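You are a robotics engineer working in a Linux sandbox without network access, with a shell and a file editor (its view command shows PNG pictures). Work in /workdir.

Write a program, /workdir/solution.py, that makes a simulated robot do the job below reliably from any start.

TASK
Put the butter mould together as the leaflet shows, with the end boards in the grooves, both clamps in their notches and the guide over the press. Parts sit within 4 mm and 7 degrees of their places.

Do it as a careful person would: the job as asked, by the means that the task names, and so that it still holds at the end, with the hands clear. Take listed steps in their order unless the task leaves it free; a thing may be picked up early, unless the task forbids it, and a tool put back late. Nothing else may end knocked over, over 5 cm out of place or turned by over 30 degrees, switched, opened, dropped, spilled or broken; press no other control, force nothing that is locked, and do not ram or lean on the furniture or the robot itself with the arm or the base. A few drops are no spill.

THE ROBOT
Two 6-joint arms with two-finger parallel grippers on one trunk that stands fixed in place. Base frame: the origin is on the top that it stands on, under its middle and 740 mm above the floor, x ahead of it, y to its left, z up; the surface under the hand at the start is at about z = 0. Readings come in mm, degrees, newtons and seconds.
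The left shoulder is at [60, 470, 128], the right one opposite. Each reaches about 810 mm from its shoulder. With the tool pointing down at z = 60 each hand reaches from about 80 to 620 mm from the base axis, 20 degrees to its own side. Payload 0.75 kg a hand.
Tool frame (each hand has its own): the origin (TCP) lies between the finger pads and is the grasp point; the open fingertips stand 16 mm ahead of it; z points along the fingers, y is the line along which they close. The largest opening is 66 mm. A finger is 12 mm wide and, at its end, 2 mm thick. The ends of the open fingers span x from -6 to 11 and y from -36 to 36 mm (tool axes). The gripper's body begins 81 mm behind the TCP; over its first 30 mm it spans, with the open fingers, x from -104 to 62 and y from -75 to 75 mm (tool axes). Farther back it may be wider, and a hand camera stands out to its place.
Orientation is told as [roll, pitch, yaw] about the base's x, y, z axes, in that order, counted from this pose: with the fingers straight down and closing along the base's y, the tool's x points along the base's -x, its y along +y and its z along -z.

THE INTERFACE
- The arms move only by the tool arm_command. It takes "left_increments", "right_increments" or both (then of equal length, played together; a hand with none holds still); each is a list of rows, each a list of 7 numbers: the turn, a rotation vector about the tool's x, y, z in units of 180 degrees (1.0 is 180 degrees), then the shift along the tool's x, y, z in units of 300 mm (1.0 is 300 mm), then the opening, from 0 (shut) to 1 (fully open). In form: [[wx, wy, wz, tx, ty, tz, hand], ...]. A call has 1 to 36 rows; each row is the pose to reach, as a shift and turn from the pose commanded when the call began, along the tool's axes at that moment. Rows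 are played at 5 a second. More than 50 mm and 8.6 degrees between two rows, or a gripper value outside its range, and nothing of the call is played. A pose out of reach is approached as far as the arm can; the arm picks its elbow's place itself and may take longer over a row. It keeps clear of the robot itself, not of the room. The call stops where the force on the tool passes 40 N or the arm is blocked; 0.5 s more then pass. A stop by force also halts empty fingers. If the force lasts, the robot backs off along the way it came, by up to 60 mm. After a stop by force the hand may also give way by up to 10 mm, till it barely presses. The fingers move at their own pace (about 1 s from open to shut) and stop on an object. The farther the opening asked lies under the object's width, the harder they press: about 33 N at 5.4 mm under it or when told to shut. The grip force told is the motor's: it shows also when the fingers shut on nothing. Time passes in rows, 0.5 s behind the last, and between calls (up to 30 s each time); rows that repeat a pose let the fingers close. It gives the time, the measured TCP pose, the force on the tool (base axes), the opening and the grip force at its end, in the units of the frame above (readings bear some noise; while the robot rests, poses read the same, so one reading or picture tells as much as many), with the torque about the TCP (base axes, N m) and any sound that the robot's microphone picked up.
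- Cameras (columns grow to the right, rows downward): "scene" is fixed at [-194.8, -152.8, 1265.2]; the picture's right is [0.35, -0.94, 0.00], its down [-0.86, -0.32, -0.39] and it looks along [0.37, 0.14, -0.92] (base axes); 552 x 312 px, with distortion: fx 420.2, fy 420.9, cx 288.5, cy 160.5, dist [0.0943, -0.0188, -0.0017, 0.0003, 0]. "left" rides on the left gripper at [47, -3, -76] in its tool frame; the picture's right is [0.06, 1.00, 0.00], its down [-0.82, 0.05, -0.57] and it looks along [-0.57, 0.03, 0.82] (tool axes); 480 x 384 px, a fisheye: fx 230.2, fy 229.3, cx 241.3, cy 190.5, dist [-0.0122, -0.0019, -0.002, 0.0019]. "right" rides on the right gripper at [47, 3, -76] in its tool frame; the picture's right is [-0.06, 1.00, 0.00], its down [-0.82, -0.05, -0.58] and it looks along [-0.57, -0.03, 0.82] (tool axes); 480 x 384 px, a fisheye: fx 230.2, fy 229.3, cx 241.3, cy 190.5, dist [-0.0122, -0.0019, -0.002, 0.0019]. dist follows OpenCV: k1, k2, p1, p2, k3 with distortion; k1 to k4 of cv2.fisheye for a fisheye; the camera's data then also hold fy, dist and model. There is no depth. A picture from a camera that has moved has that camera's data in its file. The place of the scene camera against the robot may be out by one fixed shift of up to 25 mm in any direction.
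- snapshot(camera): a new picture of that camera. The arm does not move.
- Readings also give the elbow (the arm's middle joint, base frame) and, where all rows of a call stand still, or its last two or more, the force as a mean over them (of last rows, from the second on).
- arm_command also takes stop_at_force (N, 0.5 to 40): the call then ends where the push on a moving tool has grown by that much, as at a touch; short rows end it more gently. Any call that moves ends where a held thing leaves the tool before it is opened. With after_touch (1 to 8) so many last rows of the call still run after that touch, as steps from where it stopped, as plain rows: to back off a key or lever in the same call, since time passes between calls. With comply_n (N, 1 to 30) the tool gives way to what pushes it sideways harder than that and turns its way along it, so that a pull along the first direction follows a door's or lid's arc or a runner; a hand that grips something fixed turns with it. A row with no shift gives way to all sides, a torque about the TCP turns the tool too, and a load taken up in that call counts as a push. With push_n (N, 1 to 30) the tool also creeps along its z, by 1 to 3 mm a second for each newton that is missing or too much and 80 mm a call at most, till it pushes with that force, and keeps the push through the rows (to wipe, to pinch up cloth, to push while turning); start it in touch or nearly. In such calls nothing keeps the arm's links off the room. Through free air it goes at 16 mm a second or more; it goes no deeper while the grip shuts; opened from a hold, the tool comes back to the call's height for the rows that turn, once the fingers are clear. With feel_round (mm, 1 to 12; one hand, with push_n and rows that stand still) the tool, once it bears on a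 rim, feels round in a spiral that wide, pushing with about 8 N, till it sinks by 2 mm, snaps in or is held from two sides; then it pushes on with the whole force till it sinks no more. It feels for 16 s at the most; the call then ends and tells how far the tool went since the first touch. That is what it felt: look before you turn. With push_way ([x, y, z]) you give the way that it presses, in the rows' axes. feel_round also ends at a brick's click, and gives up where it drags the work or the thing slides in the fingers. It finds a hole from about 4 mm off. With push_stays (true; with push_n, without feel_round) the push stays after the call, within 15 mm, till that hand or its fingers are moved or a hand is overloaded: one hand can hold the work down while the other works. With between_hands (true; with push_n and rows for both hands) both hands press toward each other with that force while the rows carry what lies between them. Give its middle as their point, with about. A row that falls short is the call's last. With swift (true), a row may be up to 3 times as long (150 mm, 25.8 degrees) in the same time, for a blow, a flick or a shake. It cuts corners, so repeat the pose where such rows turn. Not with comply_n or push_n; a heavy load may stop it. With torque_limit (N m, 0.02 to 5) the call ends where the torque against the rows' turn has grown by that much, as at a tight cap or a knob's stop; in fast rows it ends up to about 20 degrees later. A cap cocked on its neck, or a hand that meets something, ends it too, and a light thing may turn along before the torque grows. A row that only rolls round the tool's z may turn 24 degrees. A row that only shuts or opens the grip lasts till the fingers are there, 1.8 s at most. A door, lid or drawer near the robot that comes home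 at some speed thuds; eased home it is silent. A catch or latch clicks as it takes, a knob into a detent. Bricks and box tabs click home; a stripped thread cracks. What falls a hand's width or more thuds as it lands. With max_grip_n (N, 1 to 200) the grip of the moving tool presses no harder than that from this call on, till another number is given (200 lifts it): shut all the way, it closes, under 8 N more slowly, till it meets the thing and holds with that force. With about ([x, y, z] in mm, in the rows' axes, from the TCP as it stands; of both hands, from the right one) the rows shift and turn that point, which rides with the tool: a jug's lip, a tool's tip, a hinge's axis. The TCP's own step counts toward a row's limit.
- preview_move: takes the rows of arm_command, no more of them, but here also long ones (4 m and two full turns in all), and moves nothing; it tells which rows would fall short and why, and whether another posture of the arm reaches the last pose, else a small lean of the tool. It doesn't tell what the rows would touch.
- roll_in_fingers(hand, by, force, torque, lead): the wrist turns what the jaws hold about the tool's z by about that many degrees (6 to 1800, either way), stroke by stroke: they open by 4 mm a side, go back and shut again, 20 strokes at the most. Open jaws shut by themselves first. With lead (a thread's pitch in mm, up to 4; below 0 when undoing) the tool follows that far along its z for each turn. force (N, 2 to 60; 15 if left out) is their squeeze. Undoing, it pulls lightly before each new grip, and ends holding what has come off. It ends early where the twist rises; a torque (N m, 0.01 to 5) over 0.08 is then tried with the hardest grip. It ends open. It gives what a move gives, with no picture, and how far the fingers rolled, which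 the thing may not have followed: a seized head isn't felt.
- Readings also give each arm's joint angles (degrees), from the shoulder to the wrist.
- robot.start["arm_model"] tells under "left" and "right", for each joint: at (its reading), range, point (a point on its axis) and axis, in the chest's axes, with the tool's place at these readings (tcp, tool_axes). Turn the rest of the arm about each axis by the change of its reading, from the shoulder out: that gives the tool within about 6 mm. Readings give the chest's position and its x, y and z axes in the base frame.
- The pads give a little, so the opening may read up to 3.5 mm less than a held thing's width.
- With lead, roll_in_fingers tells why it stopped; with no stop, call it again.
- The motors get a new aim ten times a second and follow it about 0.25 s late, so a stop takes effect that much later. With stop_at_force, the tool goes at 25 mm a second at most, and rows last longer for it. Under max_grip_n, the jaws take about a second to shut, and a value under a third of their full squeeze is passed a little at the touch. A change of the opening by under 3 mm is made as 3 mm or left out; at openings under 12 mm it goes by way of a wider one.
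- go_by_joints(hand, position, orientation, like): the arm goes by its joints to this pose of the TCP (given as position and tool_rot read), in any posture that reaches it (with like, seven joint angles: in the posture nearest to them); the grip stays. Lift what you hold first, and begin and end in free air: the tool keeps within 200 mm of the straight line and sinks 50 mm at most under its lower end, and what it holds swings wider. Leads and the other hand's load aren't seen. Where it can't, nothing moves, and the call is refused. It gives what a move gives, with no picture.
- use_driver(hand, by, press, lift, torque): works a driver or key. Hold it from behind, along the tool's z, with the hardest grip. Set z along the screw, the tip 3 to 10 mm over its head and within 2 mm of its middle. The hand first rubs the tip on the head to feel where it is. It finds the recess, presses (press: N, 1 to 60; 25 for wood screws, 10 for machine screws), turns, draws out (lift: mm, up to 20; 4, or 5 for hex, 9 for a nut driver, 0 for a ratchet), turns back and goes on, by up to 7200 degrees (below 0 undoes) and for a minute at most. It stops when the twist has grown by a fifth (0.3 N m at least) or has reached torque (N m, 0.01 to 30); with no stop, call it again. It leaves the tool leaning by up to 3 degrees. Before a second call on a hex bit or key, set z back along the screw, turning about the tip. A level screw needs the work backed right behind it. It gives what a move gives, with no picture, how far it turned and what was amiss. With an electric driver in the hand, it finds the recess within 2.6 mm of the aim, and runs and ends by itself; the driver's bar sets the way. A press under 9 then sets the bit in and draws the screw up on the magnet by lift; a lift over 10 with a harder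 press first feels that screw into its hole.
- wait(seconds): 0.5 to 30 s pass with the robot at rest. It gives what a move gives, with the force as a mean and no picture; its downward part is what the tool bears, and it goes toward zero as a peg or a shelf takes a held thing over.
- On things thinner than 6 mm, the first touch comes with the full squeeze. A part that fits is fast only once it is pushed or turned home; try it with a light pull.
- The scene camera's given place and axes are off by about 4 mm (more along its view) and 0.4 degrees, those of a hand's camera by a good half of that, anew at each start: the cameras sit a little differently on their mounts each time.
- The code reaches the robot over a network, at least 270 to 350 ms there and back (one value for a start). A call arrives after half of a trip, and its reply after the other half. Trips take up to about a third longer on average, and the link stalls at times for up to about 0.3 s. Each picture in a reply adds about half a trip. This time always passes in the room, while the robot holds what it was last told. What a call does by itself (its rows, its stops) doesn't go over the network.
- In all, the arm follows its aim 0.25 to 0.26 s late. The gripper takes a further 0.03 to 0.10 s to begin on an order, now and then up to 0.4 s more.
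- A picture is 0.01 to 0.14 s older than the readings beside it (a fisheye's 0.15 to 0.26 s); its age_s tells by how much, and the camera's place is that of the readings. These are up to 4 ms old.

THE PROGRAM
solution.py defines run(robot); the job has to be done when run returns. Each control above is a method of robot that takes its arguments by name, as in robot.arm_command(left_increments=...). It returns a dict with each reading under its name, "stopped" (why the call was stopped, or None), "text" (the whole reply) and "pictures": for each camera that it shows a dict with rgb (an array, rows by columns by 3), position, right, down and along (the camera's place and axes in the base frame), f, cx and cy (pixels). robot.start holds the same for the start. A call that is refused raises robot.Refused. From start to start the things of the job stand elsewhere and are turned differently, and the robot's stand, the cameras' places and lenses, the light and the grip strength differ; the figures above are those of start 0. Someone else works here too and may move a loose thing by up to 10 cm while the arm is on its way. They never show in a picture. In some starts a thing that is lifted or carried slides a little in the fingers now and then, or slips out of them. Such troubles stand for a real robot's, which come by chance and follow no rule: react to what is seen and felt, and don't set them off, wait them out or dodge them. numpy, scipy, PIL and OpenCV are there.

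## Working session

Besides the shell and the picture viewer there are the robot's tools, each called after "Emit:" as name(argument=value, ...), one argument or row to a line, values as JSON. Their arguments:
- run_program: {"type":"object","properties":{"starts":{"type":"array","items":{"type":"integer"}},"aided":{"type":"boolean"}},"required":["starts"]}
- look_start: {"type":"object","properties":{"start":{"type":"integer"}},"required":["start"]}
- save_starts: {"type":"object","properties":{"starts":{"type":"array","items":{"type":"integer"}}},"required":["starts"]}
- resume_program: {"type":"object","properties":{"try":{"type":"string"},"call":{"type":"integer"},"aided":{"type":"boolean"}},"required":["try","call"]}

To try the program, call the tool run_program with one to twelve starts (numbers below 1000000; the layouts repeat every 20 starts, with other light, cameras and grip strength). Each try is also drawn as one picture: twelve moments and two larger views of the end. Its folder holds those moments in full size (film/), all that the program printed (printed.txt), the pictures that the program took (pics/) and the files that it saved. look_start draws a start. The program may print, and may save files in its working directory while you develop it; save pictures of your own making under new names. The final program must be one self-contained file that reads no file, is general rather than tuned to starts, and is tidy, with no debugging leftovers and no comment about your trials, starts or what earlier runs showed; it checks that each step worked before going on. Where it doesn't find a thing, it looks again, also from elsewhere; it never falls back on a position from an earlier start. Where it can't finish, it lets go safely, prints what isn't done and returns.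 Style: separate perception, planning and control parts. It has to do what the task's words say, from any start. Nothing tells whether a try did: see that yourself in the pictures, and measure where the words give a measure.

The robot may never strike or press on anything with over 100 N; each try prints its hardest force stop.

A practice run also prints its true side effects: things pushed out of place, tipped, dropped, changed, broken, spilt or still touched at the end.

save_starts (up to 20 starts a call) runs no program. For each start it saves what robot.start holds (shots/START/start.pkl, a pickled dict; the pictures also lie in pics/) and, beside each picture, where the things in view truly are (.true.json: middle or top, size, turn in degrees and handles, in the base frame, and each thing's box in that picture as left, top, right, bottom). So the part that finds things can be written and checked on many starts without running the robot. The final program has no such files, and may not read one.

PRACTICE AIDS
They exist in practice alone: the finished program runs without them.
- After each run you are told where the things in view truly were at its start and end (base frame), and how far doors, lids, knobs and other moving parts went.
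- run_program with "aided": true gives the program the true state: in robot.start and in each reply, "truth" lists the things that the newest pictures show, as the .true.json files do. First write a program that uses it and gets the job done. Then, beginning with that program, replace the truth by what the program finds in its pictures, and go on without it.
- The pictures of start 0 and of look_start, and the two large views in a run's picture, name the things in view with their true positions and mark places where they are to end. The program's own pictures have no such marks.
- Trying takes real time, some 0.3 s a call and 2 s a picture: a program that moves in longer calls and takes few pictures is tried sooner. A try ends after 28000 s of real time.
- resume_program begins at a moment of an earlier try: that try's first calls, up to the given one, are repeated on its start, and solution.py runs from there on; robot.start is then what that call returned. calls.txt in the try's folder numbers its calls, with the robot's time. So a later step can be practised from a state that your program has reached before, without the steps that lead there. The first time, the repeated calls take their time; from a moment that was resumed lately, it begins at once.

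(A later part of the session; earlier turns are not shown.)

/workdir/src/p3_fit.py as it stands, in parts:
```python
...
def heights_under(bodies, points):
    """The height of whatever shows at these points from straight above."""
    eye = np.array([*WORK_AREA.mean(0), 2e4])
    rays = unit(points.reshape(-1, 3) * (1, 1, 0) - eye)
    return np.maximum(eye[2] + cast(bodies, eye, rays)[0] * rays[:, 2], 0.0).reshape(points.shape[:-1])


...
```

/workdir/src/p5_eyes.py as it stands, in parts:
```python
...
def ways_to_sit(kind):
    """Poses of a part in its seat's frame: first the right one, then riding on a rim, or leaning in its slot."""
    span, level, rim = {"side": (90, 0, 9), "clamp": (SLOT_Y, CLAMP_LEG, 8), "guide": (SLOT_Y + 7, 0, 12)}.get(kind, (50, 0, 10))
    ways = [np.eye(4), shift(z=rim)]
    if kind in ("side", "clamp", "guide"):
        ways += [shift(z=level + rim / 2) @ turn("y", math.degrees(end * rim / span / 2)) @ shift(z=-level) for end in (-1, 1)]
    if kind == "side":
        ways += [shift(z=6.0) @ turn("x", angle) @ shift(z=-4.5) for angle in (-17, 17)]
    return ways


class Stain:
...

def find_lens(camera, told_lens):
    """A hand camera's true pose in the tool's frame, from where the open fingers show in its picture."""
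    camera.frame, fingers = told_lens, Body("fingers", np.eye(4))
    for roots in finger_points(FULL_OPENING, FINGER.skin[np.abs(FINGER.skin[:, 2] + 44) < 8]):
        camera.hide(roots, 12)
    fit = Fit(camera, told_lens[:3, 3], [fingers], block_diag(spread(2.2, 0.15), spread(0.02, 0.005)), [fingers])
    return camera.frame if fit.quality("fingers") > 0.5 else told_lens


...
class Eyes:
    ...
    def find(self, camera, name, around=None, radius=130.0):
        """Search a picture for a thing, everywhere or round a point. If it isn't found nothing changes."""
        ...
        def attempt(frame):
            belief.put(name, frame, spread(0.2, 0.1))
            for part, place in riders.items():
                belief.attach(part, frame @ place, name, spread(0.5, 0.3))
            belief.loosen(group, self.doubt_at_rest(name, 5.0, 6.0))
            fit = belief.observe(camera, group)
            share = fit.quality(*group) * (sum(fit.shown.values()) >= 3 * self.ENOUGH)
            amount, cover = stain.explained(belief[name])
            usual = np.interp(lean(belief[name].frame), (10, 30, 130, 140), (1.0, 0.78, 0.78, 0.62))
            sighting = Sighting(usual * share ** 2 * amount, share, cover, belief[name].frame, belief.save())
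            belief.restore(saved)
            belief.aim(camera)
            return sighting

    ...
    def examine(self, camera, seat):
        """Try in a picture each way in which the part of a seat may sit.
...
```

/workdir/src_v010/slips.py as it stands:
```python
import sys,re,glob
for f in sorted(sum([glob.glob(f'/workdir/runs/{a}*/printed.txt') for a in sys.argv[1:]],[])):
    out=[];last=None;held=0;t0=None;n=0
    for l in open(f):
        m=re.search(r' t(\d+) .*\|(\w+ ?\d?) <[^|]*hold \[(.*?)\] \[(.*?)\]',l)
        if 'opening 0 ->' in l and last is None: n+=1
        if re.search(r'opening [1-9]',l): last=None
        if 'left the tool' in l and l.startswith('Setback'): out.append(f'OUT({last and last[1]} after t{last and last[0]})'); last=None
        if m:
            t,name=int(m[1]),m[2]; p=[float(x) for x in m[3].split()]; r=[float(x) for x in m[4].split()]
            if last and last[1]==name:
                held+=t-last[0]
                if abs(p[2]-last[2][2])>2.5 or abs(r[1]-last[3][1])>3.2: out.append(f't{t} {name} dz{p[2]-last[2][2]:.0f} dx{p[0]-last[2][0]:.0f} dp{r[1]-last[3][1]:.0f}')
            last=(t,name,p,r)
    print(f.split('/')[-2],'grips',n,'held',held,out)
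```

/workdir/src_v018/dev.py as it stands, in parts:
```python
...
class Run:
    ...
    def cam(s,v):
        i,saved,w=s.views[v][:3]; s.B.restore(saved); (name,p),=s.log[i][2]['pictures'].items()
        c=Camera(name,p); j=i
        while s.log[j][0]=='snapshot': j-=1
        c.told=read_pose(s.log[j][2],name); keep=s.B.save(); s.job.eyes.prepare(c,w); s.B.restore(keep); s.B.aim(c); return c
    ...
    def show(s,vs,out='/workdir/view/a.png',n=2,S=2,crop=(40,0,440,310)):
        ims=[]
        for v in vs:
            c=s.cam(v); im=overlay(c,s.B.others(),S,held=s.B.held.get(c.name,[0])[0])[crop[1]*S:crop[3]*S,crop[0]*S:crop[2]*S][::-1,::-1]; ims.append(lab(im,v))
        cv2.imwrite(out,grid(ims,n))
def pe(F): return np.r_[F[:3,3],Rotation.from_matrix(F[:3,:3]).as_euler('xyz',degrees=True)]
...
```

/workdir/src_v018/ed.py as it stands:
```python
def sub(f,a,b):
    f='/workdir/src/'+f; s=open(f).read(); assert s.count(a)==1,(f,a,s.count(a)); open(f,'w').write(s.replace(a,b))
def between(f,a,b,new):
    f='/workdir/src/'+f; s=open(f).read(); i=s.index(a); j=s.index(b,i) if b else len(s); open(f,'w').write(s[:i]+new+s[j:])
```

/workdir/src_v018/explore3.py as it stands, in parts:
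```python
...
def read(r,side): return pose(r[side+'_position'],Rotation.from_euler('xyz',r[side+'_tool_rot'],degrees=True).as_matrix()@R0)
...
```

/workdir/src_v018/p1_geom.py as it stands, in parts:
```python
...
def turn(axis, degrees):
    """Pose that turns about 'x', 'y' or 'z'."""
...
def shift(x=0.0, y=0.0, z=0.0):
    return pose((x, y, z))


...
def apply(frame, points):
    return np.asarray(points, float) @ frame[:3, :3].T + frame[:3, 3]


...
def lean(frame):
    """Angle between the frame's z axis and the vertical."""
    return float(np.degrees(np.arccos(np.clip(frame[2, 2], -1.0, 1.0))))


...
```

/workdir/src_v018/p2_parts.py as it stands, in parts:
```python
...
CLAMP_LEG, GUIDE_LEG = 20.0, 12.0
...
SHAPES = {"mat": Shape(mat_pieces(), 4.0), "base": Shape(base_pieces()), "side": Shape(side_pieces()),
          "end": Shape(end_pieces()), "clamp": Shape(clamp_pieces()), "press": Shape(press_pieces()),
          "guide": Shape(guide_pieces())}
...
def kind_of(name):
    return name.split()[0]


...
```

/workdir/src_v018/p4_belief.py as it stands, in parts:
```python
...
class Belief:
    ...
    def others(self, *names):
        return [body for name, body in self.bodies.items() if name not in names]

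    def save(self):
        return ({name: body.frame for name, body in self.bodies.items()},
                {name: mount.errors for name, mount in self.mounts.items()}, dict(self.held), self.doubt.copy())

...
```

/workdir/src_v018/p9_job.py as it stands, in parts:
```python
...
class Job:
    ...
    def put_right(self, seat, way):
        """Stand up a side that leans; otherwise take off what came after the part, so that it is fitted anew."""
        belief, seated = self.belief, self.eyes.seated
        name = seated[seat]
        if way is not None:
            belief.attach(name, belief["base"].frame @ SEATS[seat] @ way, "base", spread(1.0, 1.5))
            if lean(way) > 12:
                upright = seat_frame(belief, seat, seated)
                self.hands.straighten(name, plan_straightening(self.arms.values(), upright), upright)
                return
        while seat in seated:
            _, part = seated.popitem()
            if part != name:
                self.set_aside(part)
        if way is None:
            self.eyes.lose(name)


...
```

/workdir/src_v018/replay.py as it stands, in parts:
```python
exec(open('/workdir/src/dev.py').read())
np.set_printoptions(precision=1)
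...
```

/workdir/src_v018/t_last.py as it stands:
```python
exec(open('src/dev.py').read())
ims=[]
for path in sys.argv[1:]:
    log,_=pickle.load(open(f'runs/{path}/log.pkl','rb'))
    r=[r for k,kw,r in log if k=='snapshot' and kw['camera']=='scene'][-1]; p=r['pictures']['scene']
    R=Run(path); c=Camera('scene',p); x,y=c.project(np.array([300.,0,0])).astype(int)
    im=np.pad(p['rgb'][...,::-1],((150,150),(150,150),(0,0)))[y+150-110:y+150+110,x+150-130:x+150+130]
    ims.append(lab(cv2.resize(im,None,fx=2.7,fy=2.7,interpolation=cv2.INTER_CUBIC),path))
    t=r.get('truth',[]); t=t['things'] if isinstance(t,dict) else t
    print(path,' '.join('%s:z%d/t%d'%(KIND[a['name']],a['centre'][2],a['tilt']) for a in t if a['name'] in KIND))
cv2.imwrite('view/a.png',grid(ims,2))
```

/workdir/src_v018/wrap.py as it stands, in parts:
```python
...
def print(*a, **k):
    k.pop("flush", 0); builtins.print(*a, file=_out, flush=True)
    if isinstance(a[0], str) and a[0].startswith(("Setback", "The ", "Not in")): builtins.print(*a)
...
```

```bash
cd /workdir; export OMP_NUM_THREADS=1; grep -n "WRONG_COLOUR\|ahead" src/p5_eyes.py; cat > /tmp/a.py <<'E'
exec(open('/workdir/src/dev.py').read())
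_S=Sighting
def Sighting(*a):
    s=_S(*a); print('   merit %.0f share %.2f cover %.2f'%a[:3],pe(a[3]),'low %.1f'%apply(a[3],SHAPES['guide'].corners)[:,2].min()); return s
R=Run('018_start60')
for v in (103,107,108):
    c=R.cam(v); B=R.B; R.E.stood['guide']=B['guide'].middle; t0=time.time()
    print(v,R.E.find(c,'guide',B['guide'].middle,45.),R.E.match,pe(B['guide'].frame),time.time()-t0)
E
python3 /tmp/a.py
```

```text
28:        seen, ahead = seen.reshape(-1, 3), camera.frame[0, 3] + self.depth * self.rays[:, 0]
29:        table = self.usable.ravel() & (self.expected == TABLE) & (ahead < MAT_AREA[1, 0])
132:    WRONG_COLOUR = -0.45                           # with less cover the edges are those of another thing
268:        return bool(verdict.get(name)) and stain.explained(self.belief[name])[1] > self.WRONG_COLOUR
   merit 1998 share 0.89 cover 0.89 [433.19 155.8   10.78  -0.06  -0.21  89.75] low 10.5
   merit -4 share 0.46 cover -0.13 [433.42 154.6   10.93  -1.7   -0.56  -5.98] low 10.0
   merit -6 share 0.46 cover -0.14 [433.31 154.43  10.73  -1.85   0.15   8.61] low 10.2
   merit -3 share 0.08 cover -0.53 [418.31 176.9   11.16  -0.04   0.01 104.33] low 11.1
   merit -40 share 0.18 cover -0.78 [458.5  207.13  10.96   0.06  -0.03  90.23] low 10.9
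   merit 1999 share 0.89 cover 0.89 [433.68 155.89  10.81   1.25   0.5  -90.33] low 10.0
   merit 1946 share 0.88 cover 0.89 [432.62 155.98  10.76   0.5   -0.56  89.88] low 10.1
   merit 114 share 0.31 cover 0.33 [441.75 136.95   3.03  26.06   3.46 -89.53] low -5.5
   merit 96 share 0.31 cover 0.23 [453.07 204.3   36.41  90.02  -0.03 -93.78] low 12.4
   merit 74 share 0.27 cover 0.26 [452.25 205.84  34.97  89.88  -7.5  -91.45] low 11.2
   merit 94 share 0.29 cover 0.30 [412.66 200.4   35.62  89.96  -0.05  94.67] low 11.6
   merit 80 share 0.27 cover 0.32 [412.62 199.04  35.85  89.94   7.53  94.06] low 12.1
   merit 94 share 0.30 cover 0.18 [450.86 167.37  35.82  89.99  -0.25 -90.21] low 11.8
   merit 46 share 0.23 cover 0.11 [450.94 171.89  35.69  89.85  -7.6  -99.65] low 11.9
   merit 270 share 0.45 cover 0.69 [ 432.91  155.47   38.31 -179.62   -0.15   89.62] low 10.1
   merit -8 share 0.43 cover -0.15 [ 433.27  155.33   50.58 -178.      0.56  170.54] low 21.6
   merit 9 share 0.17 cover -0.10 [ 432.07  117.44   39.14 -179.93    0.01   90.59] low 11.1
   merit 1991 share 0.89 cover 0.89 [433.16 156.06  10.73  -0.45  -0.31  89.76] low 10.3
   merit 1998 share 0.89 cover 0.89 [433.46 156.11  10.8    1.15   0.41 -90.24] low 10.1
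   merit 1980 share 0.88 cover 0.89 [433.01 156.04  10.74  -0.09  -0.3   89.77] low 10.4
   merit 1988 share 0.89 cover 0.89 [433.16 156.07  10.75  -0.45  -0.33  89.77] low 10.3
103 True {'guide': np.float64(0.8881383904176632)} [433.68 155.89  10.81  -1.25  -0.5   89.67] 4.253685712814331
   merit 590 share 0.60 cover 0.75 [428.01 102.33   9.18   0.26  -0.28 108.28] low 8.8
   merit 1 share 0.11 cover -0.31 [427.62 142.92  10.74  -0.07  -0.05  94.95] low 10.7
   merit 346 share 0.52 cover 0.67 [419.57  96.34  10.91  31.53   8.8  105.8 ] low -4.3
   merit 330 share 0.49 cover 0.79 [437.29 100.61   5.73  25.04 -10.5  -71.63] low -10.1
   merit 67 share 0.28 cover 0.27 [418.88  82.22  13.45  49.55  -4.63 110.95] low 0.1
   merit 117 share 0.40 cover 0.21 [433.06 142.02  35.42  89.45  -0.02 -71.86] low 11.5
   merit 114 share 0.40 cover 0.20 [433.28 141.29  35.84  89.57  -7.48 -71.87] low 12.1
   merit 15 share 0.22 cover 0.02 [457.91  66.22  35.14  90.1   -0.03 -71.54] low 11.1
   merit 27 share 0.27 cover 0.03 [453.52  79.78  35.67  89.51  -7.48 -71.76] low 12.0
   merit 95 share 0.37 cover 0.26 [390.99 141.3   35.5   90.59  -0.02 108.16] low 11.2
   merit 84 share 0.35 cover 0.25 [390.48 142.65  35.85  90.6    7.46 108.66] low 11.8
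   merit 987 share 0.92 cover 0.92 [ 428.94   99.43   40.02 -179.91    0.33  108.28] low 11.7
   merit -16 share 0.40 cover -0.21 [ 428.63  100.21   40.31 -178.89    0.59  155.7 ] low 11.5
   merit 91 share 0.39 cover 0.21 [423.75 112.97  39.31 179.94   0.05 108.37] low 11.2
   merit 1304 share 0.86 cover 0.88 [428.44  99.98   1.41   0.06   0.74 108.35] low 0.6
   merit 1305 share 0.86 cover 0.88 [428.51  99.91   1.32   0.05   0.74 108.34] low 0.5
   merit 1198 share 0.82 cover 0.86 [427.63 101.49   4.93   0.08  -0.19 108.48] low 4.7
107 True {'guide': np.float64(0.8597508931796489)} [428.51  99.91   1.32   0.05   0.74 108.34] 2.9983792304992676
   merit 509 share 0.50 cover 0.59 [427.29 104.13   9.71   0.25  -0.69 108.3 ] low 8.9
   merit -12 share 0.42 cover -0.16 [429.05  99.09  -0.08  -1.75  -0.04  11.11] low -0.5
   merit -12 share 0.44 cover -0.15 [429.09  98.87  -0.32  -1.79   0.72  27.68] low -1.4
   merit 383 share 0.46 cover 0.70 [421.95  95.28   5.79  26.     8.45 108.09] low -8.1
   merit 408 share 0.49 cover 0.68 [437.38 101.49   7.33  30.27  -6.51 -73.65] low -5.2
   merit 2 share 0.22 cover -0.23 [432.64  85.56  22.11  43.45  -1.1  110.55] low 13.4
   merit 100 share 0.32 cover 0.19 [431.39 156.95  35.26  89.91   0.16 -74.9 ] low 11.3
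   merit 108 share 0.34 cover 0.24 [428.55 162.08  35.76  90.09  -7.47 -69.54] low 11.9
   merit 42 share 0.25 cover 0.14 [454.25  85.39  35.25  89.95   0.1  -70.88] low 11.3
   merit 48 share 0.28 cover 0.16 [453.97  86.75  35.3   90.03  -7.59 -69.9 ] low 11.5
   merit 99 share 0.32 cover 0.22 [394.35 136.74  35.08  90.09   0.09 110.05] low 11.0
   merit 114 share 0.34 cover 0.20 [392.82 141.36  35.01  89.98   7.54 110.62] low 11.2
   merit 1106 share 0.86 cover 0.85 [ 429.2    99.37   39.71 -179.94    0.14  108.3 ] low 11.5
   merit -16 share 0.42 cover -0.19 [429.21  99.57  38.9  177.67  -0.77   8.5 ] low 9.6
   merit 18 share 0.20 cover -0.01 [437.78  72.57  39.82 179.9    0.29 107.44] low 11.5
   merit 1438 share 0.79 cover 0.81 [428.8   99.86   0.34  -0.03   0.75 108.31] low -0.5
   merit 1438 share 0.79 cover 0.81 [428.8   99.84   0.35  -0.01   0.78 108.31] low -0.5
   merit 1112 share 0.86 cover 0.85 [ 428.95   99.66   39.99 -179.92    0.17  108.32] low 11.8
   merit 1034 share 0.69 cover 0.72 [426.92 102.95   5.6    0.34  -0.65 108.15] low 4.8
108 True {'guide': np.float64(0.7932531265374735)} [428.8   99.84   0.35  -0.01   0.78 108.31] 2.876089572906494
```

```bash
cd /workdir; export OMP_NUM_THREADS=1; python3 - <<'E'
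exec(open('src/ed.py').read())
sub('p5_eyes.py','''            usual = np.interp(lean(belief[name].frame), (10, 30, 130, 140), (1.0, 0.78, 0.78, 0.62))
            sighting = Sighting(usual * share ** 2 * amount, share, cover, belief[name].frame, belief.save())
''','''            merit = plausibility(belief[name], belief.others(*group)) * share ** 2 * amount
            sighting = Sighting(merit, share, cover, belief[name].frame, belief.save())
''')
sub('p5_eyes.py','''def find_lens(''','''def plausibility(body, others):
    """How readily a pose is believed: things mostly stand upright, and they don't sink into what bears them."""
    points = apply(body.frame, body.shape.skin)
    feet = points[points[:, 2] < points[:, 2].min() + 1.5]
    sunk = np.percentile(heights_under(others, feet) - feet[:, 2], 25)
    return np.interp(lean(body.frame), (10, 30, 130, 140), (1.0, 0.78, 0.78, 0.62)) * np.interp(sunk, (2.5, 6.0), (1.0, 0.4))


def find_lens(''')
sub('p5_eyes.py','''    """Poses of a part in its seat's frame: first the right one, then riding on a rim, or leaning in its slot."""''','''    """Poses of a part in its seat's frame: first the right one, then riding on a rim, leaning, or upside down."""''')
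sub('p5_eyes.py','''for angle in (-17, 17)]
''','''for angle in (-17, 17)]
    if kind == "guide":
        ways.append(shift(z=GUIDE_LEG + SHAPES[kind].high[2]) @ turn("x", 180))
''')
sub('p9_job.py','if lean(way) > 12:','if kind_of(seat) == "side" and lean(way) > 12:')
E
python3 /tmp/a.py | grep -v "^   merit"; cat > /tmp/b.py <<'E'
exec(open('/workdir/src/dev.py').read())
R=Run('018_start60')
for v in (117,118):
    c=R.cam(v); R.E.seated=R.views[v][3][2]; print(R.E.examine(c,'guide'))
for r in ('016_start70','016_start71','018_start76','018_start41'):
  R=Run(r)
  for v in (-2,-1):
    c=R.cam(v); R.E.seated=R.views[v][3][2]; print(r,R.E.examine(c,'guide') if 'guide' in R.E.seated else None)
E
python3 /tmp/b.py; python3 src/t_last.py 018_start73 018_start71 018_start78 018_start70
```

```text
103 True {'guide': np.float64(0.8881383904176632)} [433.68 155.89  10.81  -1.25  -0.5   89.67] 4.3080995082855225
107 True {'guide': np.float64(0.9228171538975022)} [428.94  99.43  40.02 179.91  -0.33 -71.72] 3.0872714519500732
108 True {'guide': np.float64(0.8580436591942745)} [428.95  99.66  39.99 179.92  -0.17 -71.68] 3.4758381843566895
(array([-10.29, -17.3 , -15.34, -16.81,   5.35]), np.float64(0.8228683076089026))
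(array([ -4.15, -14.5 , -11.07, -21.09,   4.28]), np.float64(0.8072775110291849))
016_start70 (array([  9.65, -22.69, -24.41, -20.23,  -2.37]), np.float64(0.9404227998124405))
016_start70 (array([  6.87, -28.04, -36.  , -14.7 ,  -2.98]), np.float64(0.8930280847878587))
016_start71 (array([ 10.27, -48.37, -26.25, -22.72,  -1.5 ]), np.float64(0.94311072414176))
016_start71 (array([  8.57, -23.38, -25.19,  -8.77,  -0.73]), np.float64(0.9323771425804386))
018_start76 (array([ 13.64, -22.93,  -7.89, -25.85,   0.61]), np.float64(0.9610868231836938))
018_start76 (array([  8.33, -20.16, -11.02, -17.76,   0.1 ]), np.float64(0.9295067437671174))
018_start41 (array([ 14.62, -34.37, -39.91, -37.93,  -1.13]), np.float64(0.9338996635131993))
018_start41 (array([  0.88, -26.54, -17.19, -17.95, -13.28]), np.float64(0.8291674748596815))
018_start73 base:z23/t0 side:z63/t16 end:z49/t90 clamp:z19/t0 side:z63/t15 end:z44/t0 clamp:z25/t5 press:z61/t0 guide:z25/t0
018_start71 base:z22/t1 side:z49/t65 end:z67/t2 clamp:z30/t0 side:z62/t14 end:z50/t90 clamp:z30/t0 press:z61/t0 guide:z25/t0
018_start78 base:z22/t1 side:z62/t15 end:z44/t180 clamp:z30/t0 side:z48/t0 end:z44/t0 clamp:z30/t0 press:z84/t1 guide:z25/t180 mat:z12/t0
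018_start70 base:z23/t0 side:z63/t0 end:z68/t0 clamp:z91/t0 side:z63/t0 end:z68/t0 clamp:z91/t0 press:z85/t0 guide:z94/t35
```

View /workdir/view/a.png

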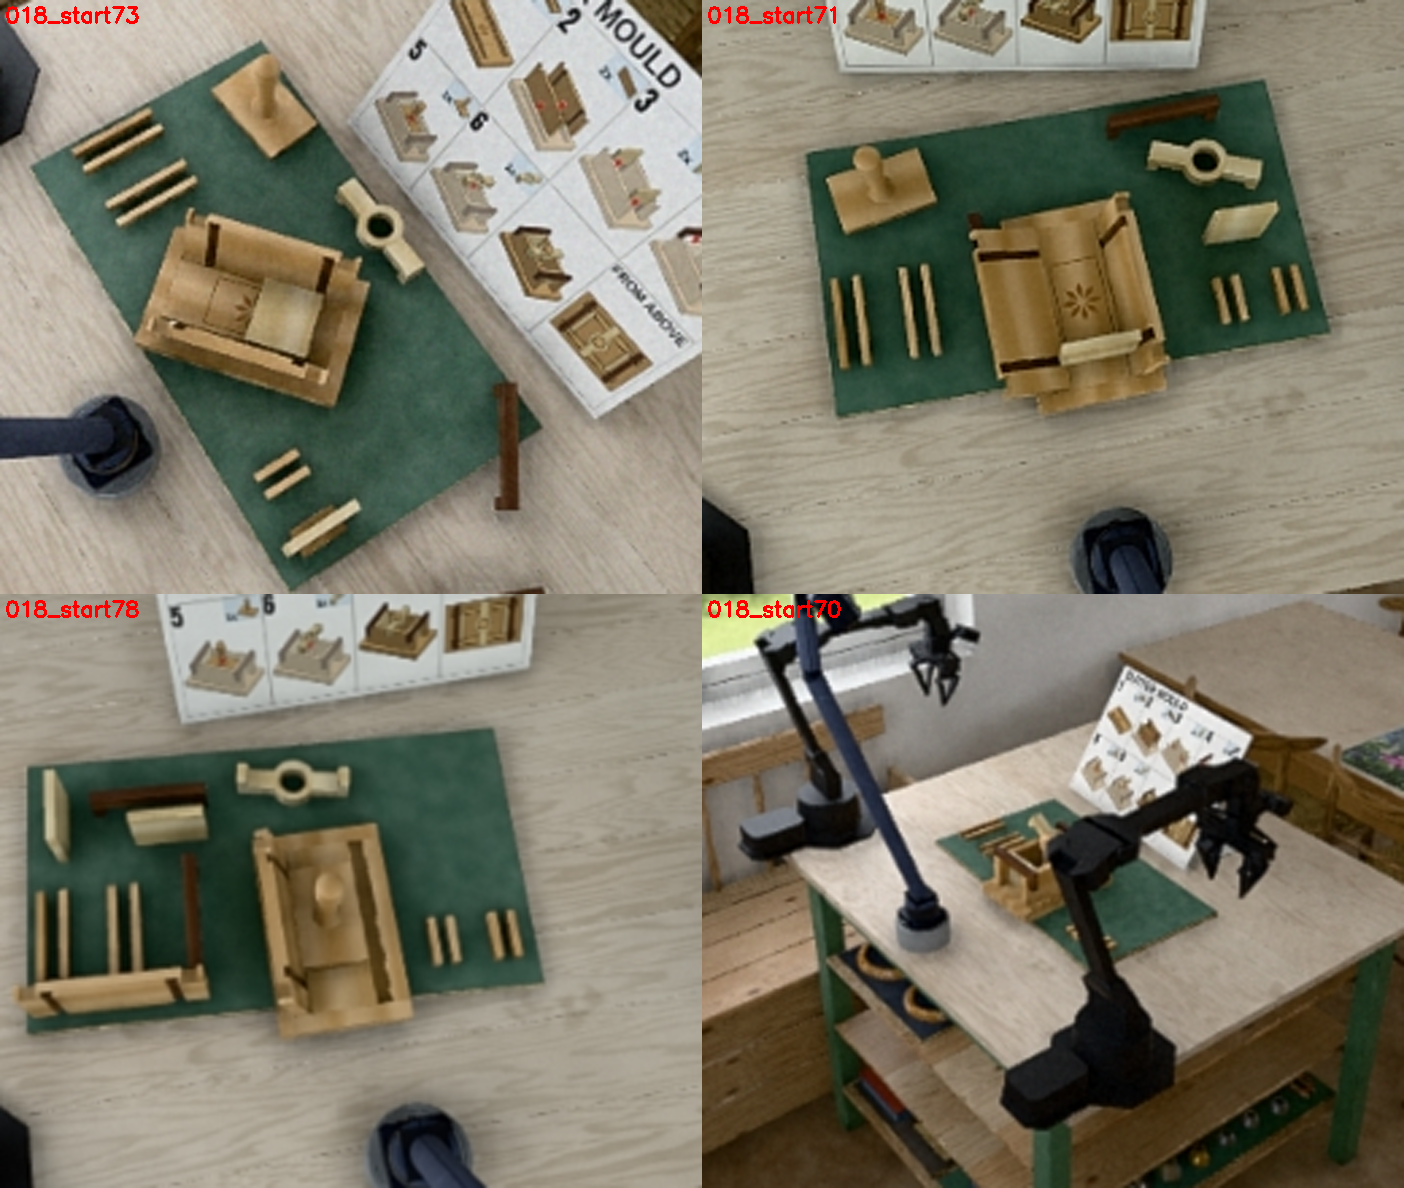

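```bash
cd /workdir/runs/018_start71; awk '/DROP end/{f=1} f' trace.txt | grep -v "^    #" | cut -c1-200 | head -110
```

```text
== DROP end 2 at row 14
Setback: the right arm was stopped: DROP end 2
== find end 2 scene #194 True 3s q0.93 [ -11.  -197.    43.3] lean 3 [ 7.6 -4.7 -7.4] 3.3/90
  #196 v55 t569 r 0.8s d[-0.4  1.3 -0. ]   |base <0.92> [-0.2 -0.6 -0.2] 0.7/1
side 1: examined q0.91 margin 16
side 2: examined q0.94 margin -0
end 1: examined q0.88 margin 10
  #198 v56 t575 r 0.8s d[0.2 0.2 0.1]   |base <0.88> [-0.1 -1.2 -0.1] 0.7/1
side 2: examined q0.98 margin 1
== fit_part ['end']
  #200 v57 t582 r 0.5s d[-0.6  0.  -0.1]   |end 2 <0.84> [ 4.6 -0.7 -3.5] 6.4/90
== find end 2 right #200 True 2s q0.91 [ -18.3 -191.9   50. ] lean 90 [1.  0.1 0.1] 90.2/90
  #202 v58 t588 r 0.3s d[0.3 0.5 0.5]   |end 2 <0.95> [1.5 0.2 0.1] 90.2/90
== find end 2 right #202 True 1s q0.89 [ -12.  -194.4   53.6] lean 0 [ 6.7 -2.2  2.9] 0.4/90
  #204 v59 t593 r 0.7s d[ 0.  -0.4 -0. ]   |end 2 <0.73> [ 6.6 -2.2  4.4] 0.9/90
== find end 2 right #204 True 2s q0.83 [ -14.1 -193.    50.1] lean 5 [ 4.6 -0.7 -0.6] 5.5/90
== take ['end 2']
  #206 v60 t598 r 0.3s d[-0.3 -0.  -0.3]   |end 2 <0.86> [ 3.9  0.2 -0.8] 6.5/90
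== find end 2 right #206 True 1s q0.91 [ -10.2 -195.5   45.9] lean 4 [ 8.3 -3.3 -4.8] 3.6/90
  #212 v61 t611 r 0.3s d[0.4 0.2 0. ]   |end 2 <0.65> [ 8.3 -3.  -4.7] 4.4/90 hold [ 7.8  0.5 52.5] [  0.7  -5.7 179.6]
  #214 v62 t619 r 1.0s d[ 0.1 -0.   0.1] END2  |base <0.93> [-0.2 -1.1 -0. ] 0.6/1 |end 2 <0.54> [-1.3  7.2 -4. ] 0.9/87 hold [ 7.8  0.5 52.5] [  0.7  -5.7 179.6]
  #216 v63 t623 r 0.9s d[-0.1  0.5  0.2] END2  |base <0.90> [-0.2 -0.9  0. ] 0.6/1 |end 2 <0.53> [-0.8  7.8 -4.8] 0.5/87 hold [ 7.8  0.5 52.5] [  0.7  -5.7 179.6]
   -- line_up (65.0,)  None off [-0.2 -0.4 71. ] ends [-0.2 -0.4 70.9] [-0.2 -0.4 71.2]
   -- sink (60.0,)  True off [-0.9  0.3 58.4] ends [-0.9  0.3 58.7] [-0.9  0.4 58.2]
  #224 v64 t638 r 0.7s d[-0.1 -0.3 -0.1] END2  |base <0.90> [-0.2 -0.9  0.1] 0.6/1 |end 2 <0.54> [-1.3  7.8 -4.5] 0.9/87 hold [ 7.8  0.5 52.5] [  0.7  -5.7 179.6]
   -- pass_gate (65.0,) [0. 0.] True off [-0.6  0.3 58.3] ends [-0.6  0.3 58.6] [-0.6  0.4 58. ]
  #226 v65 t641 r 0.9s d[-0.2  0.1 -0.1] END2  |base <0.90> [-0.3 -1.1  0.1] 0.7/1 |end 2 <0.52> [-0.9  7.6 -4.9] 0.7/87 hold [ 7.8  0.5 52.5] [  0.7  -5.7 179.6]
  #228 v66 t644 r 0.9s d[-0.1 -0.1  0. ] END2  |base <0.86> [-0.5 -0.9  0.2] 0.7/1 |end 2 <0.49> [-1.   8.  -4.8] 0.7/87 hold [ 7.8  0.5 52.5] [  0.7  -5.7 179.6]
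  #230 v67 t648 r 1.2s d[-0.2  0.2  0.3] END2  |base <0.83> [-0.7 -1.1  0.3] 0.7/1 |end 2 <0.43> [-1.2  7.4 -4.8] 0.7/87 hold [ 7.8  0.5 52.5] [  0.7  -5.7 179.6]
   -- sink (12.0,)  True off [ 0.5 -0.2 10.6] ends [ 0.5 -0.2 10.5] [ 0.5 -0.1 10.6]
   -- descend (11.0,)  True off [ 0.5 -0.2 10.6] ends [ 0.5 -0.2 10.5] [ 0.5 -0.1 10.6]
  #236 v68 t658 r 1.2s d[ 0.8 -0.2  0.2]   |base <0.85> [-0.1 -1.1  0.4] 0.6/1
end 2: examined q0.89 margin -6
side 1: examined q0.71 margin 10
side 2: examined q0.87 margin 11
  #238 v69 t665 r 1.2s d[-0.3 -0.1 -0.2] END2  |base <0.83> [-0.2 -1.   0.3] 0.6/1
end 2: examined q0.66 margin -5
  #240 v70 t670 r 0.7s d[ 0.6  0.  -0.2]   |base <0.85> [ 0.  -1.3  0.4] 0.7/1
end 2: examined q0.85 margin -2
  #242 v71 t674 r 1.1s d[-0.7 -0.5  0.1] END2  |base <0.83> [-0.3 -1.1  0.3] 0.6/1
end 2: examined q0.83 margin -8
== put_right ['end +x']
Setback: the part in the seat end +x didn't sit right
  #246 v72 t688 r 0.8s d[-0.   0.3  0.3]   |base <0.91> [-0.3 -0.8  0.3] 0.7/1
side 1: examined q0.91 margin 12
side 2: examined q0.90 margin 4
end 1: examined q0.89 margin 12
== fit_part ['end']
  #248 v73 t694 r 0.5s d[ 0.5  0.  -0.2]   |end 2 <0.83> [-1.6  6.1  6.3] 3.0/90
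== find end 2 right #248 True 2s q0.92 [-20.  -12.8  76.5] lean 7 [-0.2  1.4  1.8] 7.0/90
== take ['end 2']
  #250 v74 t700 r 0.4s d[ 0.  -0.1 -0.1]   |end 2 <0.86> [0.9 0.2 3.7] 8.7/90
== find end 2 right #250 True 2s q0.91 [-20.1 -19.4  79. ] lean 0 [-0.4 -5.1  4.3] 0.4/90
  #255 v75 t713 r 1.4s d[-0.1 -0.   0.1] SIDE2  |end 2 <0.84> [-0.7 -6.3  5.6] 1.8/91 hold [-6.1 -0.3 51.4] [-0.4 -3.9 -0.1]
  #257 v76 t718 r 0.8s d[0.2 0.  0.1]   |base <0.93> [-0.3 -1.2  0.2] 0.6/1 |end 2 <0.67> [-0.6 -6.3  6.6] 0.2/92 hold [-5.9 -0.2 51.2] [-0.6 -3.8 -0.1]
  #259 v77 t722 r 1.2s d[-0.1 -0.1 -0.2]   |base <0.91> [-0.2 -1.3  0.2] 0.6/1 |end 2 <0.66> [-1.  -6.1  6.8] 1.2/92 hold [-6.  -0.2 51.1] [-0.6 -3.7 -0.2]
  #261 v78 t725 r 1.1s d[-0.1  0.1  0.1]   |base <0.92> [-0.2 -1.5  0.3] 0.6/1 |end 2 <0.65> [-0.5 -6.3  6.7] 0.8/92 hold [-6.  -0.1 51.1] [-0.6 -3.9 -0.2]
  #263 v79 t728 r 1.2s d[-0.1  0.1  0.2]   |base <0.92> [-0.3 -1.5  0.3] 0.6/1 |end 2 <0.64> [-1.4 -6.2  7.2] 0.7/92 hold [-5.6 -0.2 50.9] [-0.6 -4.  -0.1]
   -- line_up (65.0,)  None off [-0.3  0.  71.5] ends [-0.3 -0.  71.5] [-0.3  0.1 71.4]
   -- sink (60.0,)  True off [-0.6  0.2 59.2] ends [-0.6  0.4 59.4] [-0.6  0.1 59. ]
  #267 v80 t735 r 1.0s d[ 0.1 -0.3  0. ]   |base <0.89> [-0.4 -1.3  0.3] 0.6/1 |end 2 <0.81> [-0.8 -8.4  8.1] 1.7/93 hold [-2.6 -0.1 50.4] [-0.6 -1.9 -0.1]
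   -- pass_gate (65.0,) [0. 0.] True off [-2.2  0.  59.8] ends [-2.2  0.2 58.5] [-2.2 -0.1 61. ]
  #269 v81 t739 r 0.7s d[ 0.1  0.4 -0.1]   |base <0.90> [-0.3 -1.4  0.3] 0.6/1 |end 2 <0.78> [-0.3 -7.9  7.9] 0.8/95 hold [-2.9 -0.1 50.5] [-0.6 -2.  -0.2]
  #271 v82 t742 r 1.2s d[-0.1 -0.2 -0.3]   |base <0.86> [-0.4 -1.3  0.3] 0.7/1 |end 2 <0.75> [-0.6 -8.3  8. ] 0.8/95 hold [-3.  -0.1 50.5] [-0.6 -1.8 -0.2]
  #273 v83 t746 r 0.6s d[ 0.   0.1 -0.1]   |base <0.86> [-0.4 -1.2  0.3] 0.7/1 |end 2 <0.76> [-0.4 -7.9  7.6] 0.8/95 hold [-3.1 -0.1 50.7] [-0.6 -1.9 -0.2]
   -- sink (12.0,)  False off [ 0.7 -0.1 15.4] ends [ 0.7 -0.1 15.3] [ 0.7 -0.1 15.5]
   -- descend (11.0,)  False off [ 0.7 -0.1 15.4] ends [ 0.7 -0.1 15.3] [ 0.7 -0.1 15.5]
  #277 v84 t755 r 1.3s d[ 0.1 -0.1  0.4]   |base <0.92> [-0.3 -1.5  0.3] 0.7/1 |end 2 <0.69> [-1.  -8.   7.4] 0.7/94 hold [-3.1  0.  50.9] [-0.6 -1.4 -0.2]
   -- line_up (65.0,)  None off [ 0.1  0.1 73.9] ends [ 0.1  0.4 73.7] [ 0.1 -0.3 74.1]
   -- sink (60.0,)  True off [ 0.1 -0.6 58.1] ends [ 0.1 -0.5 57.8] [ 0.1 -0.7 58.4]
  #284 v85 t768 r 0.7s d[-0.4  0.2  0. ]   |base <0.91> [-0.3 -1.5  0.3] 0.7/1 |end 2 <0.83> [-0.7 -7.2  7.4] 2.2/94 hold [-3.3  0.1 51.3] [-0.6  0.5 -0.3]
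   -- pass_gate (65.0,) [0. 0.] True off [ 2.  -0.3 57.9] ends [ 2.  -0.3 56.4] [ 2.  -0.4 59.5]
  #286 v86 t772 r 1.1s d[ 0.1  0.  -0. ]   |base <0.91> [-0.4 -1.6  0.4] 0.7/1 |end 2 <0.81> [-1.2 -8.5  8.1] 2.0/96 hold [-2.9  0.  50.6] [-0.7 -1.6 -0.4]
  #288 v87 t776 r 0.7s d[-0.  0. -0.]   |base <0.89> [-0.3 -1.4  0.4] 0.7/1 |end 2 <0.78> [-1.1 -8.3  7.6] 0.9/95 hold [-2.8  0.1 50.6] [-0.7 -1.5 -0.4]
  #290 v88 t779 r 1.1s d[ 0.  -0.  -0.3]   |base <0.86> [-0.4 -1.5  0.4] 0.7/1 |end 2 <0.78> [-1.1 -8.4  7.3] 0.7/94 hold [-2.7  0.1 50.7] [-0.7 -1.5 -0.4]
  #292 v89 t782 r 0.9s d[-0.1  0.  -0. ]   |base <0.86> [-0.4 -1.4  0.4] 0.7/1 |end 2 <0.78> [-1.1 -8.1  7.4] 0.7/95 hold [-2.9  0.  50.7] [-0.7 -1.5 -0.3]
   -- sink (12.0,)  True off [-0.8 -1.  12.3] ends [-0.8 -1.  12.1] [-0.8 -0.9 12.5]
   -- descend (11.0,)  True off [-0.8 -1.  12.3] ends [-0.8 -1.  12.1] [-0.8 -0.9 12.5]
  #300 v90 t796 r 1.2s d[ 0.2 -0.2  0.1]   |base <0.86> [-0.1 -1.5  0.5] 0.7/1
end 2: examined q0.88 margin -8
side 1: examined q0.78 margin 9
side 2: examined q0.87 margin 7
  #302 v91 t803 r 1.5s d[-0.5 -0.6  0.2] END2  |base <0.84> [-0.3 -1.5  0.4] 0.7/1
end 2: examined q0.57 margin -2
  #304 v92 t808 r 1.3s d[ 0.8  0.1 -0.1]   |base <0.86> [ 0.1 -1.4  0.4] 0.7/1
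end 2: examined q0.76 margin -4
  #306 v93 t813 r 1.4s d[-0.5 -0.1 -0. ] END2  |base <0.84> [-0.2 -1.1  0.4] 0.7/1
end 2: examined q0.68 margin -5
== put_right ['end +x']
Setback: the part in the seat end +x didn't sit right
  #310 v94 t829 r 1.1s d[ 0.2  0.2 -0.4]   |base <0.93> [-0.  -0.9  0.3] 0.7/1
side 1: examined q0.96 margin 12
side 2: examined q0.90 margin 4
end 1: examined q0.89 margin 6
== fit_part ['end']
  #312 v95 t835 r 0.8s d[ 0.1 -0.4  0.3]   |end 2 <0.74> [-3.3 -7.   7.1] 4.6/90
== find end 2 right #312 True 2s q0.79 [-19.7  -9.2  84.7] lean 10 [ 0.2 -8.  10. ] 10.2/90
  #314 v96 t842 r 0.5s d[-0.1  0.2 -0.1]   |end 2 <0.82> [ 0.2 -7.4  9. ] 10.2/90
== find end 2 right #314 True 3s q0.82 [-21.6  -2.2  79.1] lean 2 [-1.6 -0.9  4.3] 2.1/90
  #316 v97 t848 r 0.5s d[ 0.2 -0.1  0.3]   |end 2 <0.84> [-1.7  1.9  4.9] 2.2/90
== find end 2 right #316 True 3s q0.86 [-20.    0.8  70. ] lean 5 [ 0.1  2.  -4.7] 5.1/90
== take ['end 2']
  #318 v98 t854 r 1.0s d[-0.  -0.1  0.2]   |end 2 <0.71> [ 0.4  0.9 -1.4] 5.6/90
== find end 2 right #318 True 4s q0.75 [-20.   -0.1  77.6] lean 7 [0.  1.1 2.8] 7.1/90
  #322 v99 t867 r 0.7s d[-0.1  0.5 -0.1]   |end 2 <0.64> [-0.8  0.   5.3] 8.2/91 hold [-9.4 -0.3 47.2] [-1.  -6.3  0.5]
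  #324 v100 t870 r 1.2s d[-0.  -0.3 -0. ]   |base <0.92> [ 0.  -1.3  0.4] 0.7/1 |end 2 <0.57> [-0.1 -1.6  5.9] 0.7/82 hold [-9.4 -0.2 47.2] [-1.  -6.3  0.6]
  #326 v101 t874 r 1.1s d[0.  0.  0.2]   |base <0.91> [ 0.  -1.4  0.4] 0.7/1 |end 2 <0.64> [-0.5  0.2  6.9] 2.9/82 hold [-10.5  -0.4  46.2] [-1.1 -3.5  0.6]
  #329 v102 t880 r 1.1s d[ 0.  -0.1 -0.2]   |base <0.90> [-0.  -1.4  0.4] 0.7/1 |end 2 <0.63> [-0.8  1.   7.6] 0.7/85 hold [-10.3  -0.5  45.8] [-1.2 -3.5  0.5]
   -- line_up (65.0,)  None off [ 0.2  0.1 73. ] ends [ 0.2  0.2 73. ] [ 0.2  0.1 73. ]
   -- sink (60.0,)  True off [ 0.4 -1.2 60.8] ends [ 0.4 -1.2 60.7] [ 0.4 -1.2 61. ]
```

```bash
cd /workdir/runs/018_start78; awk '/DROP guide/{f=1} f' trace.txt | grep -v "^    #" | cut -c1-170 | head -75
```

```text
== DROP guide at row 11
Setback: the left arm was stopped: DROP guide
== find guide scene #394 True 5s q0.84 [100.4 -29.1  34.9] lean 90 [-0.5  0.3  9.9] 89.8/180
  #396 v107 t949 l 1.7s d[-0.5  0.1 -0.4]   |base <0.85> [ 0.   1.5 -0.4] 0.8/1
side 1: examined q0.78 margin -6
side 2: examined q0.75 margin 2
end 1: examined q0.89 margin 11
end 2: examined q0.92 margin 6
clamp 1: examined q0.96 margin 15
clamp 2: examined q0.89 margin 13
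press: examined q0.78 margin 7
  #398 v108 t957 l 1.7s d[0.2 0.2 0.4] GUIDE  |base <0.82> [ 0.3  1.7 -0.5] 0.8/1
side 1: examined q0.92 margin -0
side 2: examined q0.78 margin 3
  #400 v109 t963 l 1.1s d[-0.6 -0.3  0.2] GUIDE  |base <0.81> [-0.   1.  -0.5] 0.9/1
side 1: examined q0.82 margin 2
== put_right ['side +y']
== set_aside ['press']
  #402 v110 t970 l 1.2s d[ 0.1 -0.3  0.1]   |press <0.65> [ 0.2 -1.8  0.1] 2.8/1
== find press left #402 False 1s 
== take ['press']
  #404 v111 t975 l 1.2s d[-0.2  0.  -0.4] PRESS  |press <0.50> [ 0.1 -1.8  0.4] 2.8/1
Setback: the press is no longer under the hand
  #408 v112 t990 l 2.5s d[ 2.9  1.9 -0.1] GUIDE  |base <0.87> [1.3 2.7 0.3] 0.8/1
side 1: examined q0.75 margin -6
side 2: examined q0.82 margin 3
end 1: examined q0.86 margin 12
end 2: examined q0.92 margin 4
clamp 1: examined q0.95 margin 15
clamp 2: examined q0.88 margin 11
  #410 v113 t998 l 1.0s d[-1.2 -1.6  0.2]   |base <0.81> [0.2 2.2 0.6] 0.8/1
side 1: examined q0.90 margin 0
  #412 v114 t1003 l 2.0s d[-0.7  0.   0.2] PRESS GUIDE  |base <0.80> [-0.3  1.   0.3] 0.9/1
side 1: examined q0.77 margin 0
== put_right ['side +y']
== set_aside ['clamp 2']
  #414 v115 t1010 l 0.8s d[0.1 0.4 0. ]   |clamp 2 <0.84> [-0.5  0.3  0.5] 0.6/1
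== take ['clamp 2']
  #416 v116 t1013 l 0.7s d[-0.   0.2  0.2]   |clamp 2 <0.84> [-0.5 -0.1  0.3] 0.6/1
  #422 v117 t1024 l 0.5s d[ 0.  -0.5  0. ]   |clamp 2 <0.97> [-0.  -0.7  0.6] 0.9/1 hold [-3.3  0.  45.1] [  -0.3    0.4 -179.9]
== put_down []
  #424 v118 t1032 l 0.9s d[ 0.5 -0.6 -0.8] GUIDE  |clamp 2 <0.91> [ 0.5 -1.  -0.2] 0.8/1 hold [-3.5 -0.  45.1] [  -0.4    0.4 -179.9]
  #426 v119 t1036 l 0.7s d[-0.1 -0.2  0.2] GUIDE  |clamp 2 <0.96> [ 1.4 -1.9 -0.3] 0.4/0 hold [-3.5 -0.  45.2] [  -0.5    0.5 -179.9]
  #432 v120 t1048 l 0.7s d[ 0.5  0.3 -0.3] GUIDE  |clamp 2 <1.00> [ 0.9 -1.  -1.6] 0.6/0
== set_aside ['clamp 1']
  #434 v121 t1054 l 1.7s d[-0.6  0.2  0.5] PRESS GUIDE  |clamp 1 <0.91> [-0.3 -0.1  0.5] 1.5/1
== take ['clamp 1']
  #436 v122 t1058 l 1.3s d[-0.3  0.1  0. ] PRESS GUIDE  |clamp 1 <0.92> [-0.2 -0.1  0.4] 1.5/1
  #440 v123 t1067 l 1.4s d[ 0.1  0.2 -0.1] PRESS GUIDE  |clamp 1 <0.94> [-0.1  0.9 -0.3] 0.8/0 hold [ 0.4  0.1 44.7] [  -0.1    0.3 -179.8]
== put_down []
  #442 v124 t1076 l 0.4s d[ 1.1 -0.3 -0.6]   |clamp 1 <0.90> [ 0.8  0.3 -0.1] 1.0/2 hold [ 0.5  0.  44.8] [  -0.1   -0.  -179.9]
  #444 v125 t1080 l 0.4s d[-0.1  0.4 -0.2]   |clamp 1 <0.98> [ 0.9 -0.1 -0.8] 0.2/1 hold [ 0.5  0.  44.7] [  -0.1   -0.  -179.9]
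  #450 v126 t1090 l 0.6s d[ 0.1 -0.4  0.4]   |clamp 1 <1.00> [ 0.7 -0.1 -0.3] 0.1/0
== set_aside ['end 2']
  #452 v127 t1096 l 1.5s d[0.1 0.8 0.1] PRESS GUIDE  |end 2 <0.98> [-0.6  0.8  0.2] 0.7/1
== take ['end 2']
  #454 v128 t1100 l 1.7s d[ 0.1  0.6 -0.3] PRESS GUIDE  |end 2 <0.98> [-0.7  1.   0.2] 0.6/1
  #458 v129 t1109 l 1.6s d[-0.  -0.2  0.1] SIDE1 PRESS GUIDE  |end 2 <0.87> [-0.8  0.4  0.8] 0.4/1 hold [ 8.4 -0.  50.9] [  -0.1   -5.7 -179.9]
== put_down []
  #460 v130 t1121 l 0.8s d[ 1.5 -0.   0.5] GUIDE  |end 2 <0.95> [ 1.4 -0.3  1.3] 0.8/1 hold [ 8.3  0.  50.7] [  -0.1   -5.8 -179.9]
  #462 v131 t1125 l 0.9s d[-0.6 -1.   0.6] GUIDE  |end 2 <0.91> [ 0.6 -0.6  2.7] 0.6/1 hold [ 8.3  0.  50.7] [  -0.1   -5.8 -179.9]
  #468 v132 t1137 l 0.6s d[ 0.   0.3 -0.4] GUIDE  |end 2 <0.99> [ 0.3 -0.7  2. ] 1.6/0
== set_aside ['end 1']
  #470 v133 t1143 l 0.8s d[ 1.4  0.3 -0.1]   |end 1 <0.97> [-0.  -0.4  0.3] 1.2/179
== take ['end 1']
  #472 v134 t1146 l 1.6s d[-0.3  0.3  0.2] PRESS  |end 1 <0.95> [ 0.  -0.3  0.1] 1.2/179
  #477 v135 t1157 l 2.1s d[-0.4 -1.4 -0.3] SIDE1 PRESS  |end 1 <0.82> [-0.1 -1.4 -0.8] 1.0/179 hold [ 8.1  0.1 52.1] [  0.1  -5.4 179.9]
== put_down []
  #479 v136 t1169 l 0.2s d[ 0.3  0.7 -0.1]   |end 1 <0.99> [ 0.8 -0.3 -0.1] 0.4/180 hold [ 7.9  0.1 51.8] [  0.1  -5.6 180. ]
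  #481 v137 t1172 l 0.3s d[-0.3  0.   0.1]   |end 1 <0.96> [ 0.3 -0.5 -0.1] 0.1/180 hold [ 7.8  0.  51.8] [  0.1  -5.6 180. ]
  #487 v138 t1183 l 1.6s d[ 0.3 -0.   0.3] GUIDE  |end 1 <0.98> [ 0.7 -0.9 -1.1] 0.6/180
== set_aside ['side 2']
  #490 v139 t1198 r 1.9s d[ 0.  -0.1 -1. ] SIDE1 GUIDE  |side 2 <0.93> [-0.5 -1.   0.2] 0.7/1
== find side 2 right #490 True 4s q0.93 [-75.7 -92.   62.4] lean 1 [-0.5 -1.   0.4] 0.7/1
== take ['side 2']
```

```bash
cd /workdir; export OMP_NUM_THREADS=1; cat src/slips.py; grep -l "TEXT" runs/*/trace.txt | while read f; do grep -H "TEXT" $f | cut -c1-260; done | grep -v "out of reach" | head -40
```

```text
import sys,re,glob
for f in sorted(sum([glob.glob(f'/workdir/runs/{a}*/*[de].txt') for a in sys.argv[1:]],[])):
    out=[];last=None;held=0;t0=None;n=0
    for l in open(f):
        m=re.search(r' t(\d+) .*\|(\w+ ?\d?) <[^|]*hold \[(.*?)\] \[(.*?)\]',l)
        if 'opening 0 ->' in l and last is None: n+=1
        if re.search(r'opening [1-9]',l): last=None
        if 'left the tool' in l and l.startswith('Setback'): out.append(f'OUT({last and last[1]} after t{last and last[0]})'); last=None
        if m:
            t,name=int(m[1]),m[2]; p=[float(x) for x in m[3].split()]; r=[float(x) for x in m[4].split()]
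            if last and last[1]==name:
                held+=t-last[0]
                if abs(p[2]-last[2][2])>2.5 or abs(r[1]-last[3][1])>3.2: out.append(f't{t} {name} dz{p[2]-last[2][2]:.0f} dx{p[0]-last[2][0]:.0f} dp{r[1]-last[3][1]:.0f}')
            last=(t,name,p,r)
    print(f.split('/')[-2],'grips',n,'held',held,out)
runs/014_start72/trace.txt:   TEXT time: 611.2 | left_position: [413.4, 110.9, 224.4] | left_tool_rot: [0.8, -10.3, -83.7] | left_wrist_force: [0.1, -0.1, -0.3] | left_moment: [0.08, 0.11, -0.06] | left_grip_width: 0.0 | left_gripper_force: 18.9 | left_joint a
runs/017_start69/trace.txt:   TEXT time: 227.4 | left_position: [293.4, 216.3, 99.7] | left_tool_rot: [29.8, 1.5, 2.1] | left_wrist_force: [-0.3, -0.9, 0.4] | left_mean force: [0.18, -0.25, -5.39] | left_moment: [0.07, 0.09, 0.0] | left_grip_width: 0.0 | left_
runs/018_start77/trace.txt:   TEXT time: 481.2 | left_position: [312.0, 447.6, 239.1] | left_tool_rot: [-0.4, -1.3, -1.9] | left_wrist_force: [0.1, 0.6, -0.2] | left_moment: [0.02, 0.02, -0.02] | left_grip_width: 66.0 | left_gripper_force: 0.2 | left_joint ang
runs/018_start77/trace.txt:   TEXT time: 585.5 | left_position: [311.9, 446.5, 237.7] | left_tool_rot: [-0.5, -1.1, -1.9] | left_wrist_force: [0.3, 0.0, 0.3] | left_moment: [0.02, -0.04, 0.04] | left_grip_width: 66.0 | left_gripper_force: 0.0 | left_joint angl
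runs/018_start78/trace.txt:   TEXT time: 1212.7 | left_position: [312.2, 454.5, 241.4] | left_tool_rot: [0.2, -1.3, 0.6] | left_wrist_force: [-0.5, 0.2, -1.2] | left_moment: [0.03, -0.02, 0.0] | left_grip_width: 66.1 | left_gripper_force: 0.0 | left_joint angl
```

```bash
cd /workdir; export OMP_NUM_THREADS=1; cat > /tmp/a.py <<'E'
exec(open('/workdir/src/dev.py').read())
R=Run('018_start78'); R.show([107,108,109,111],n=2,S=2,crop=(20,0,460,310))
E
python3 /tmp/a.py
```

```text
(no output)
```

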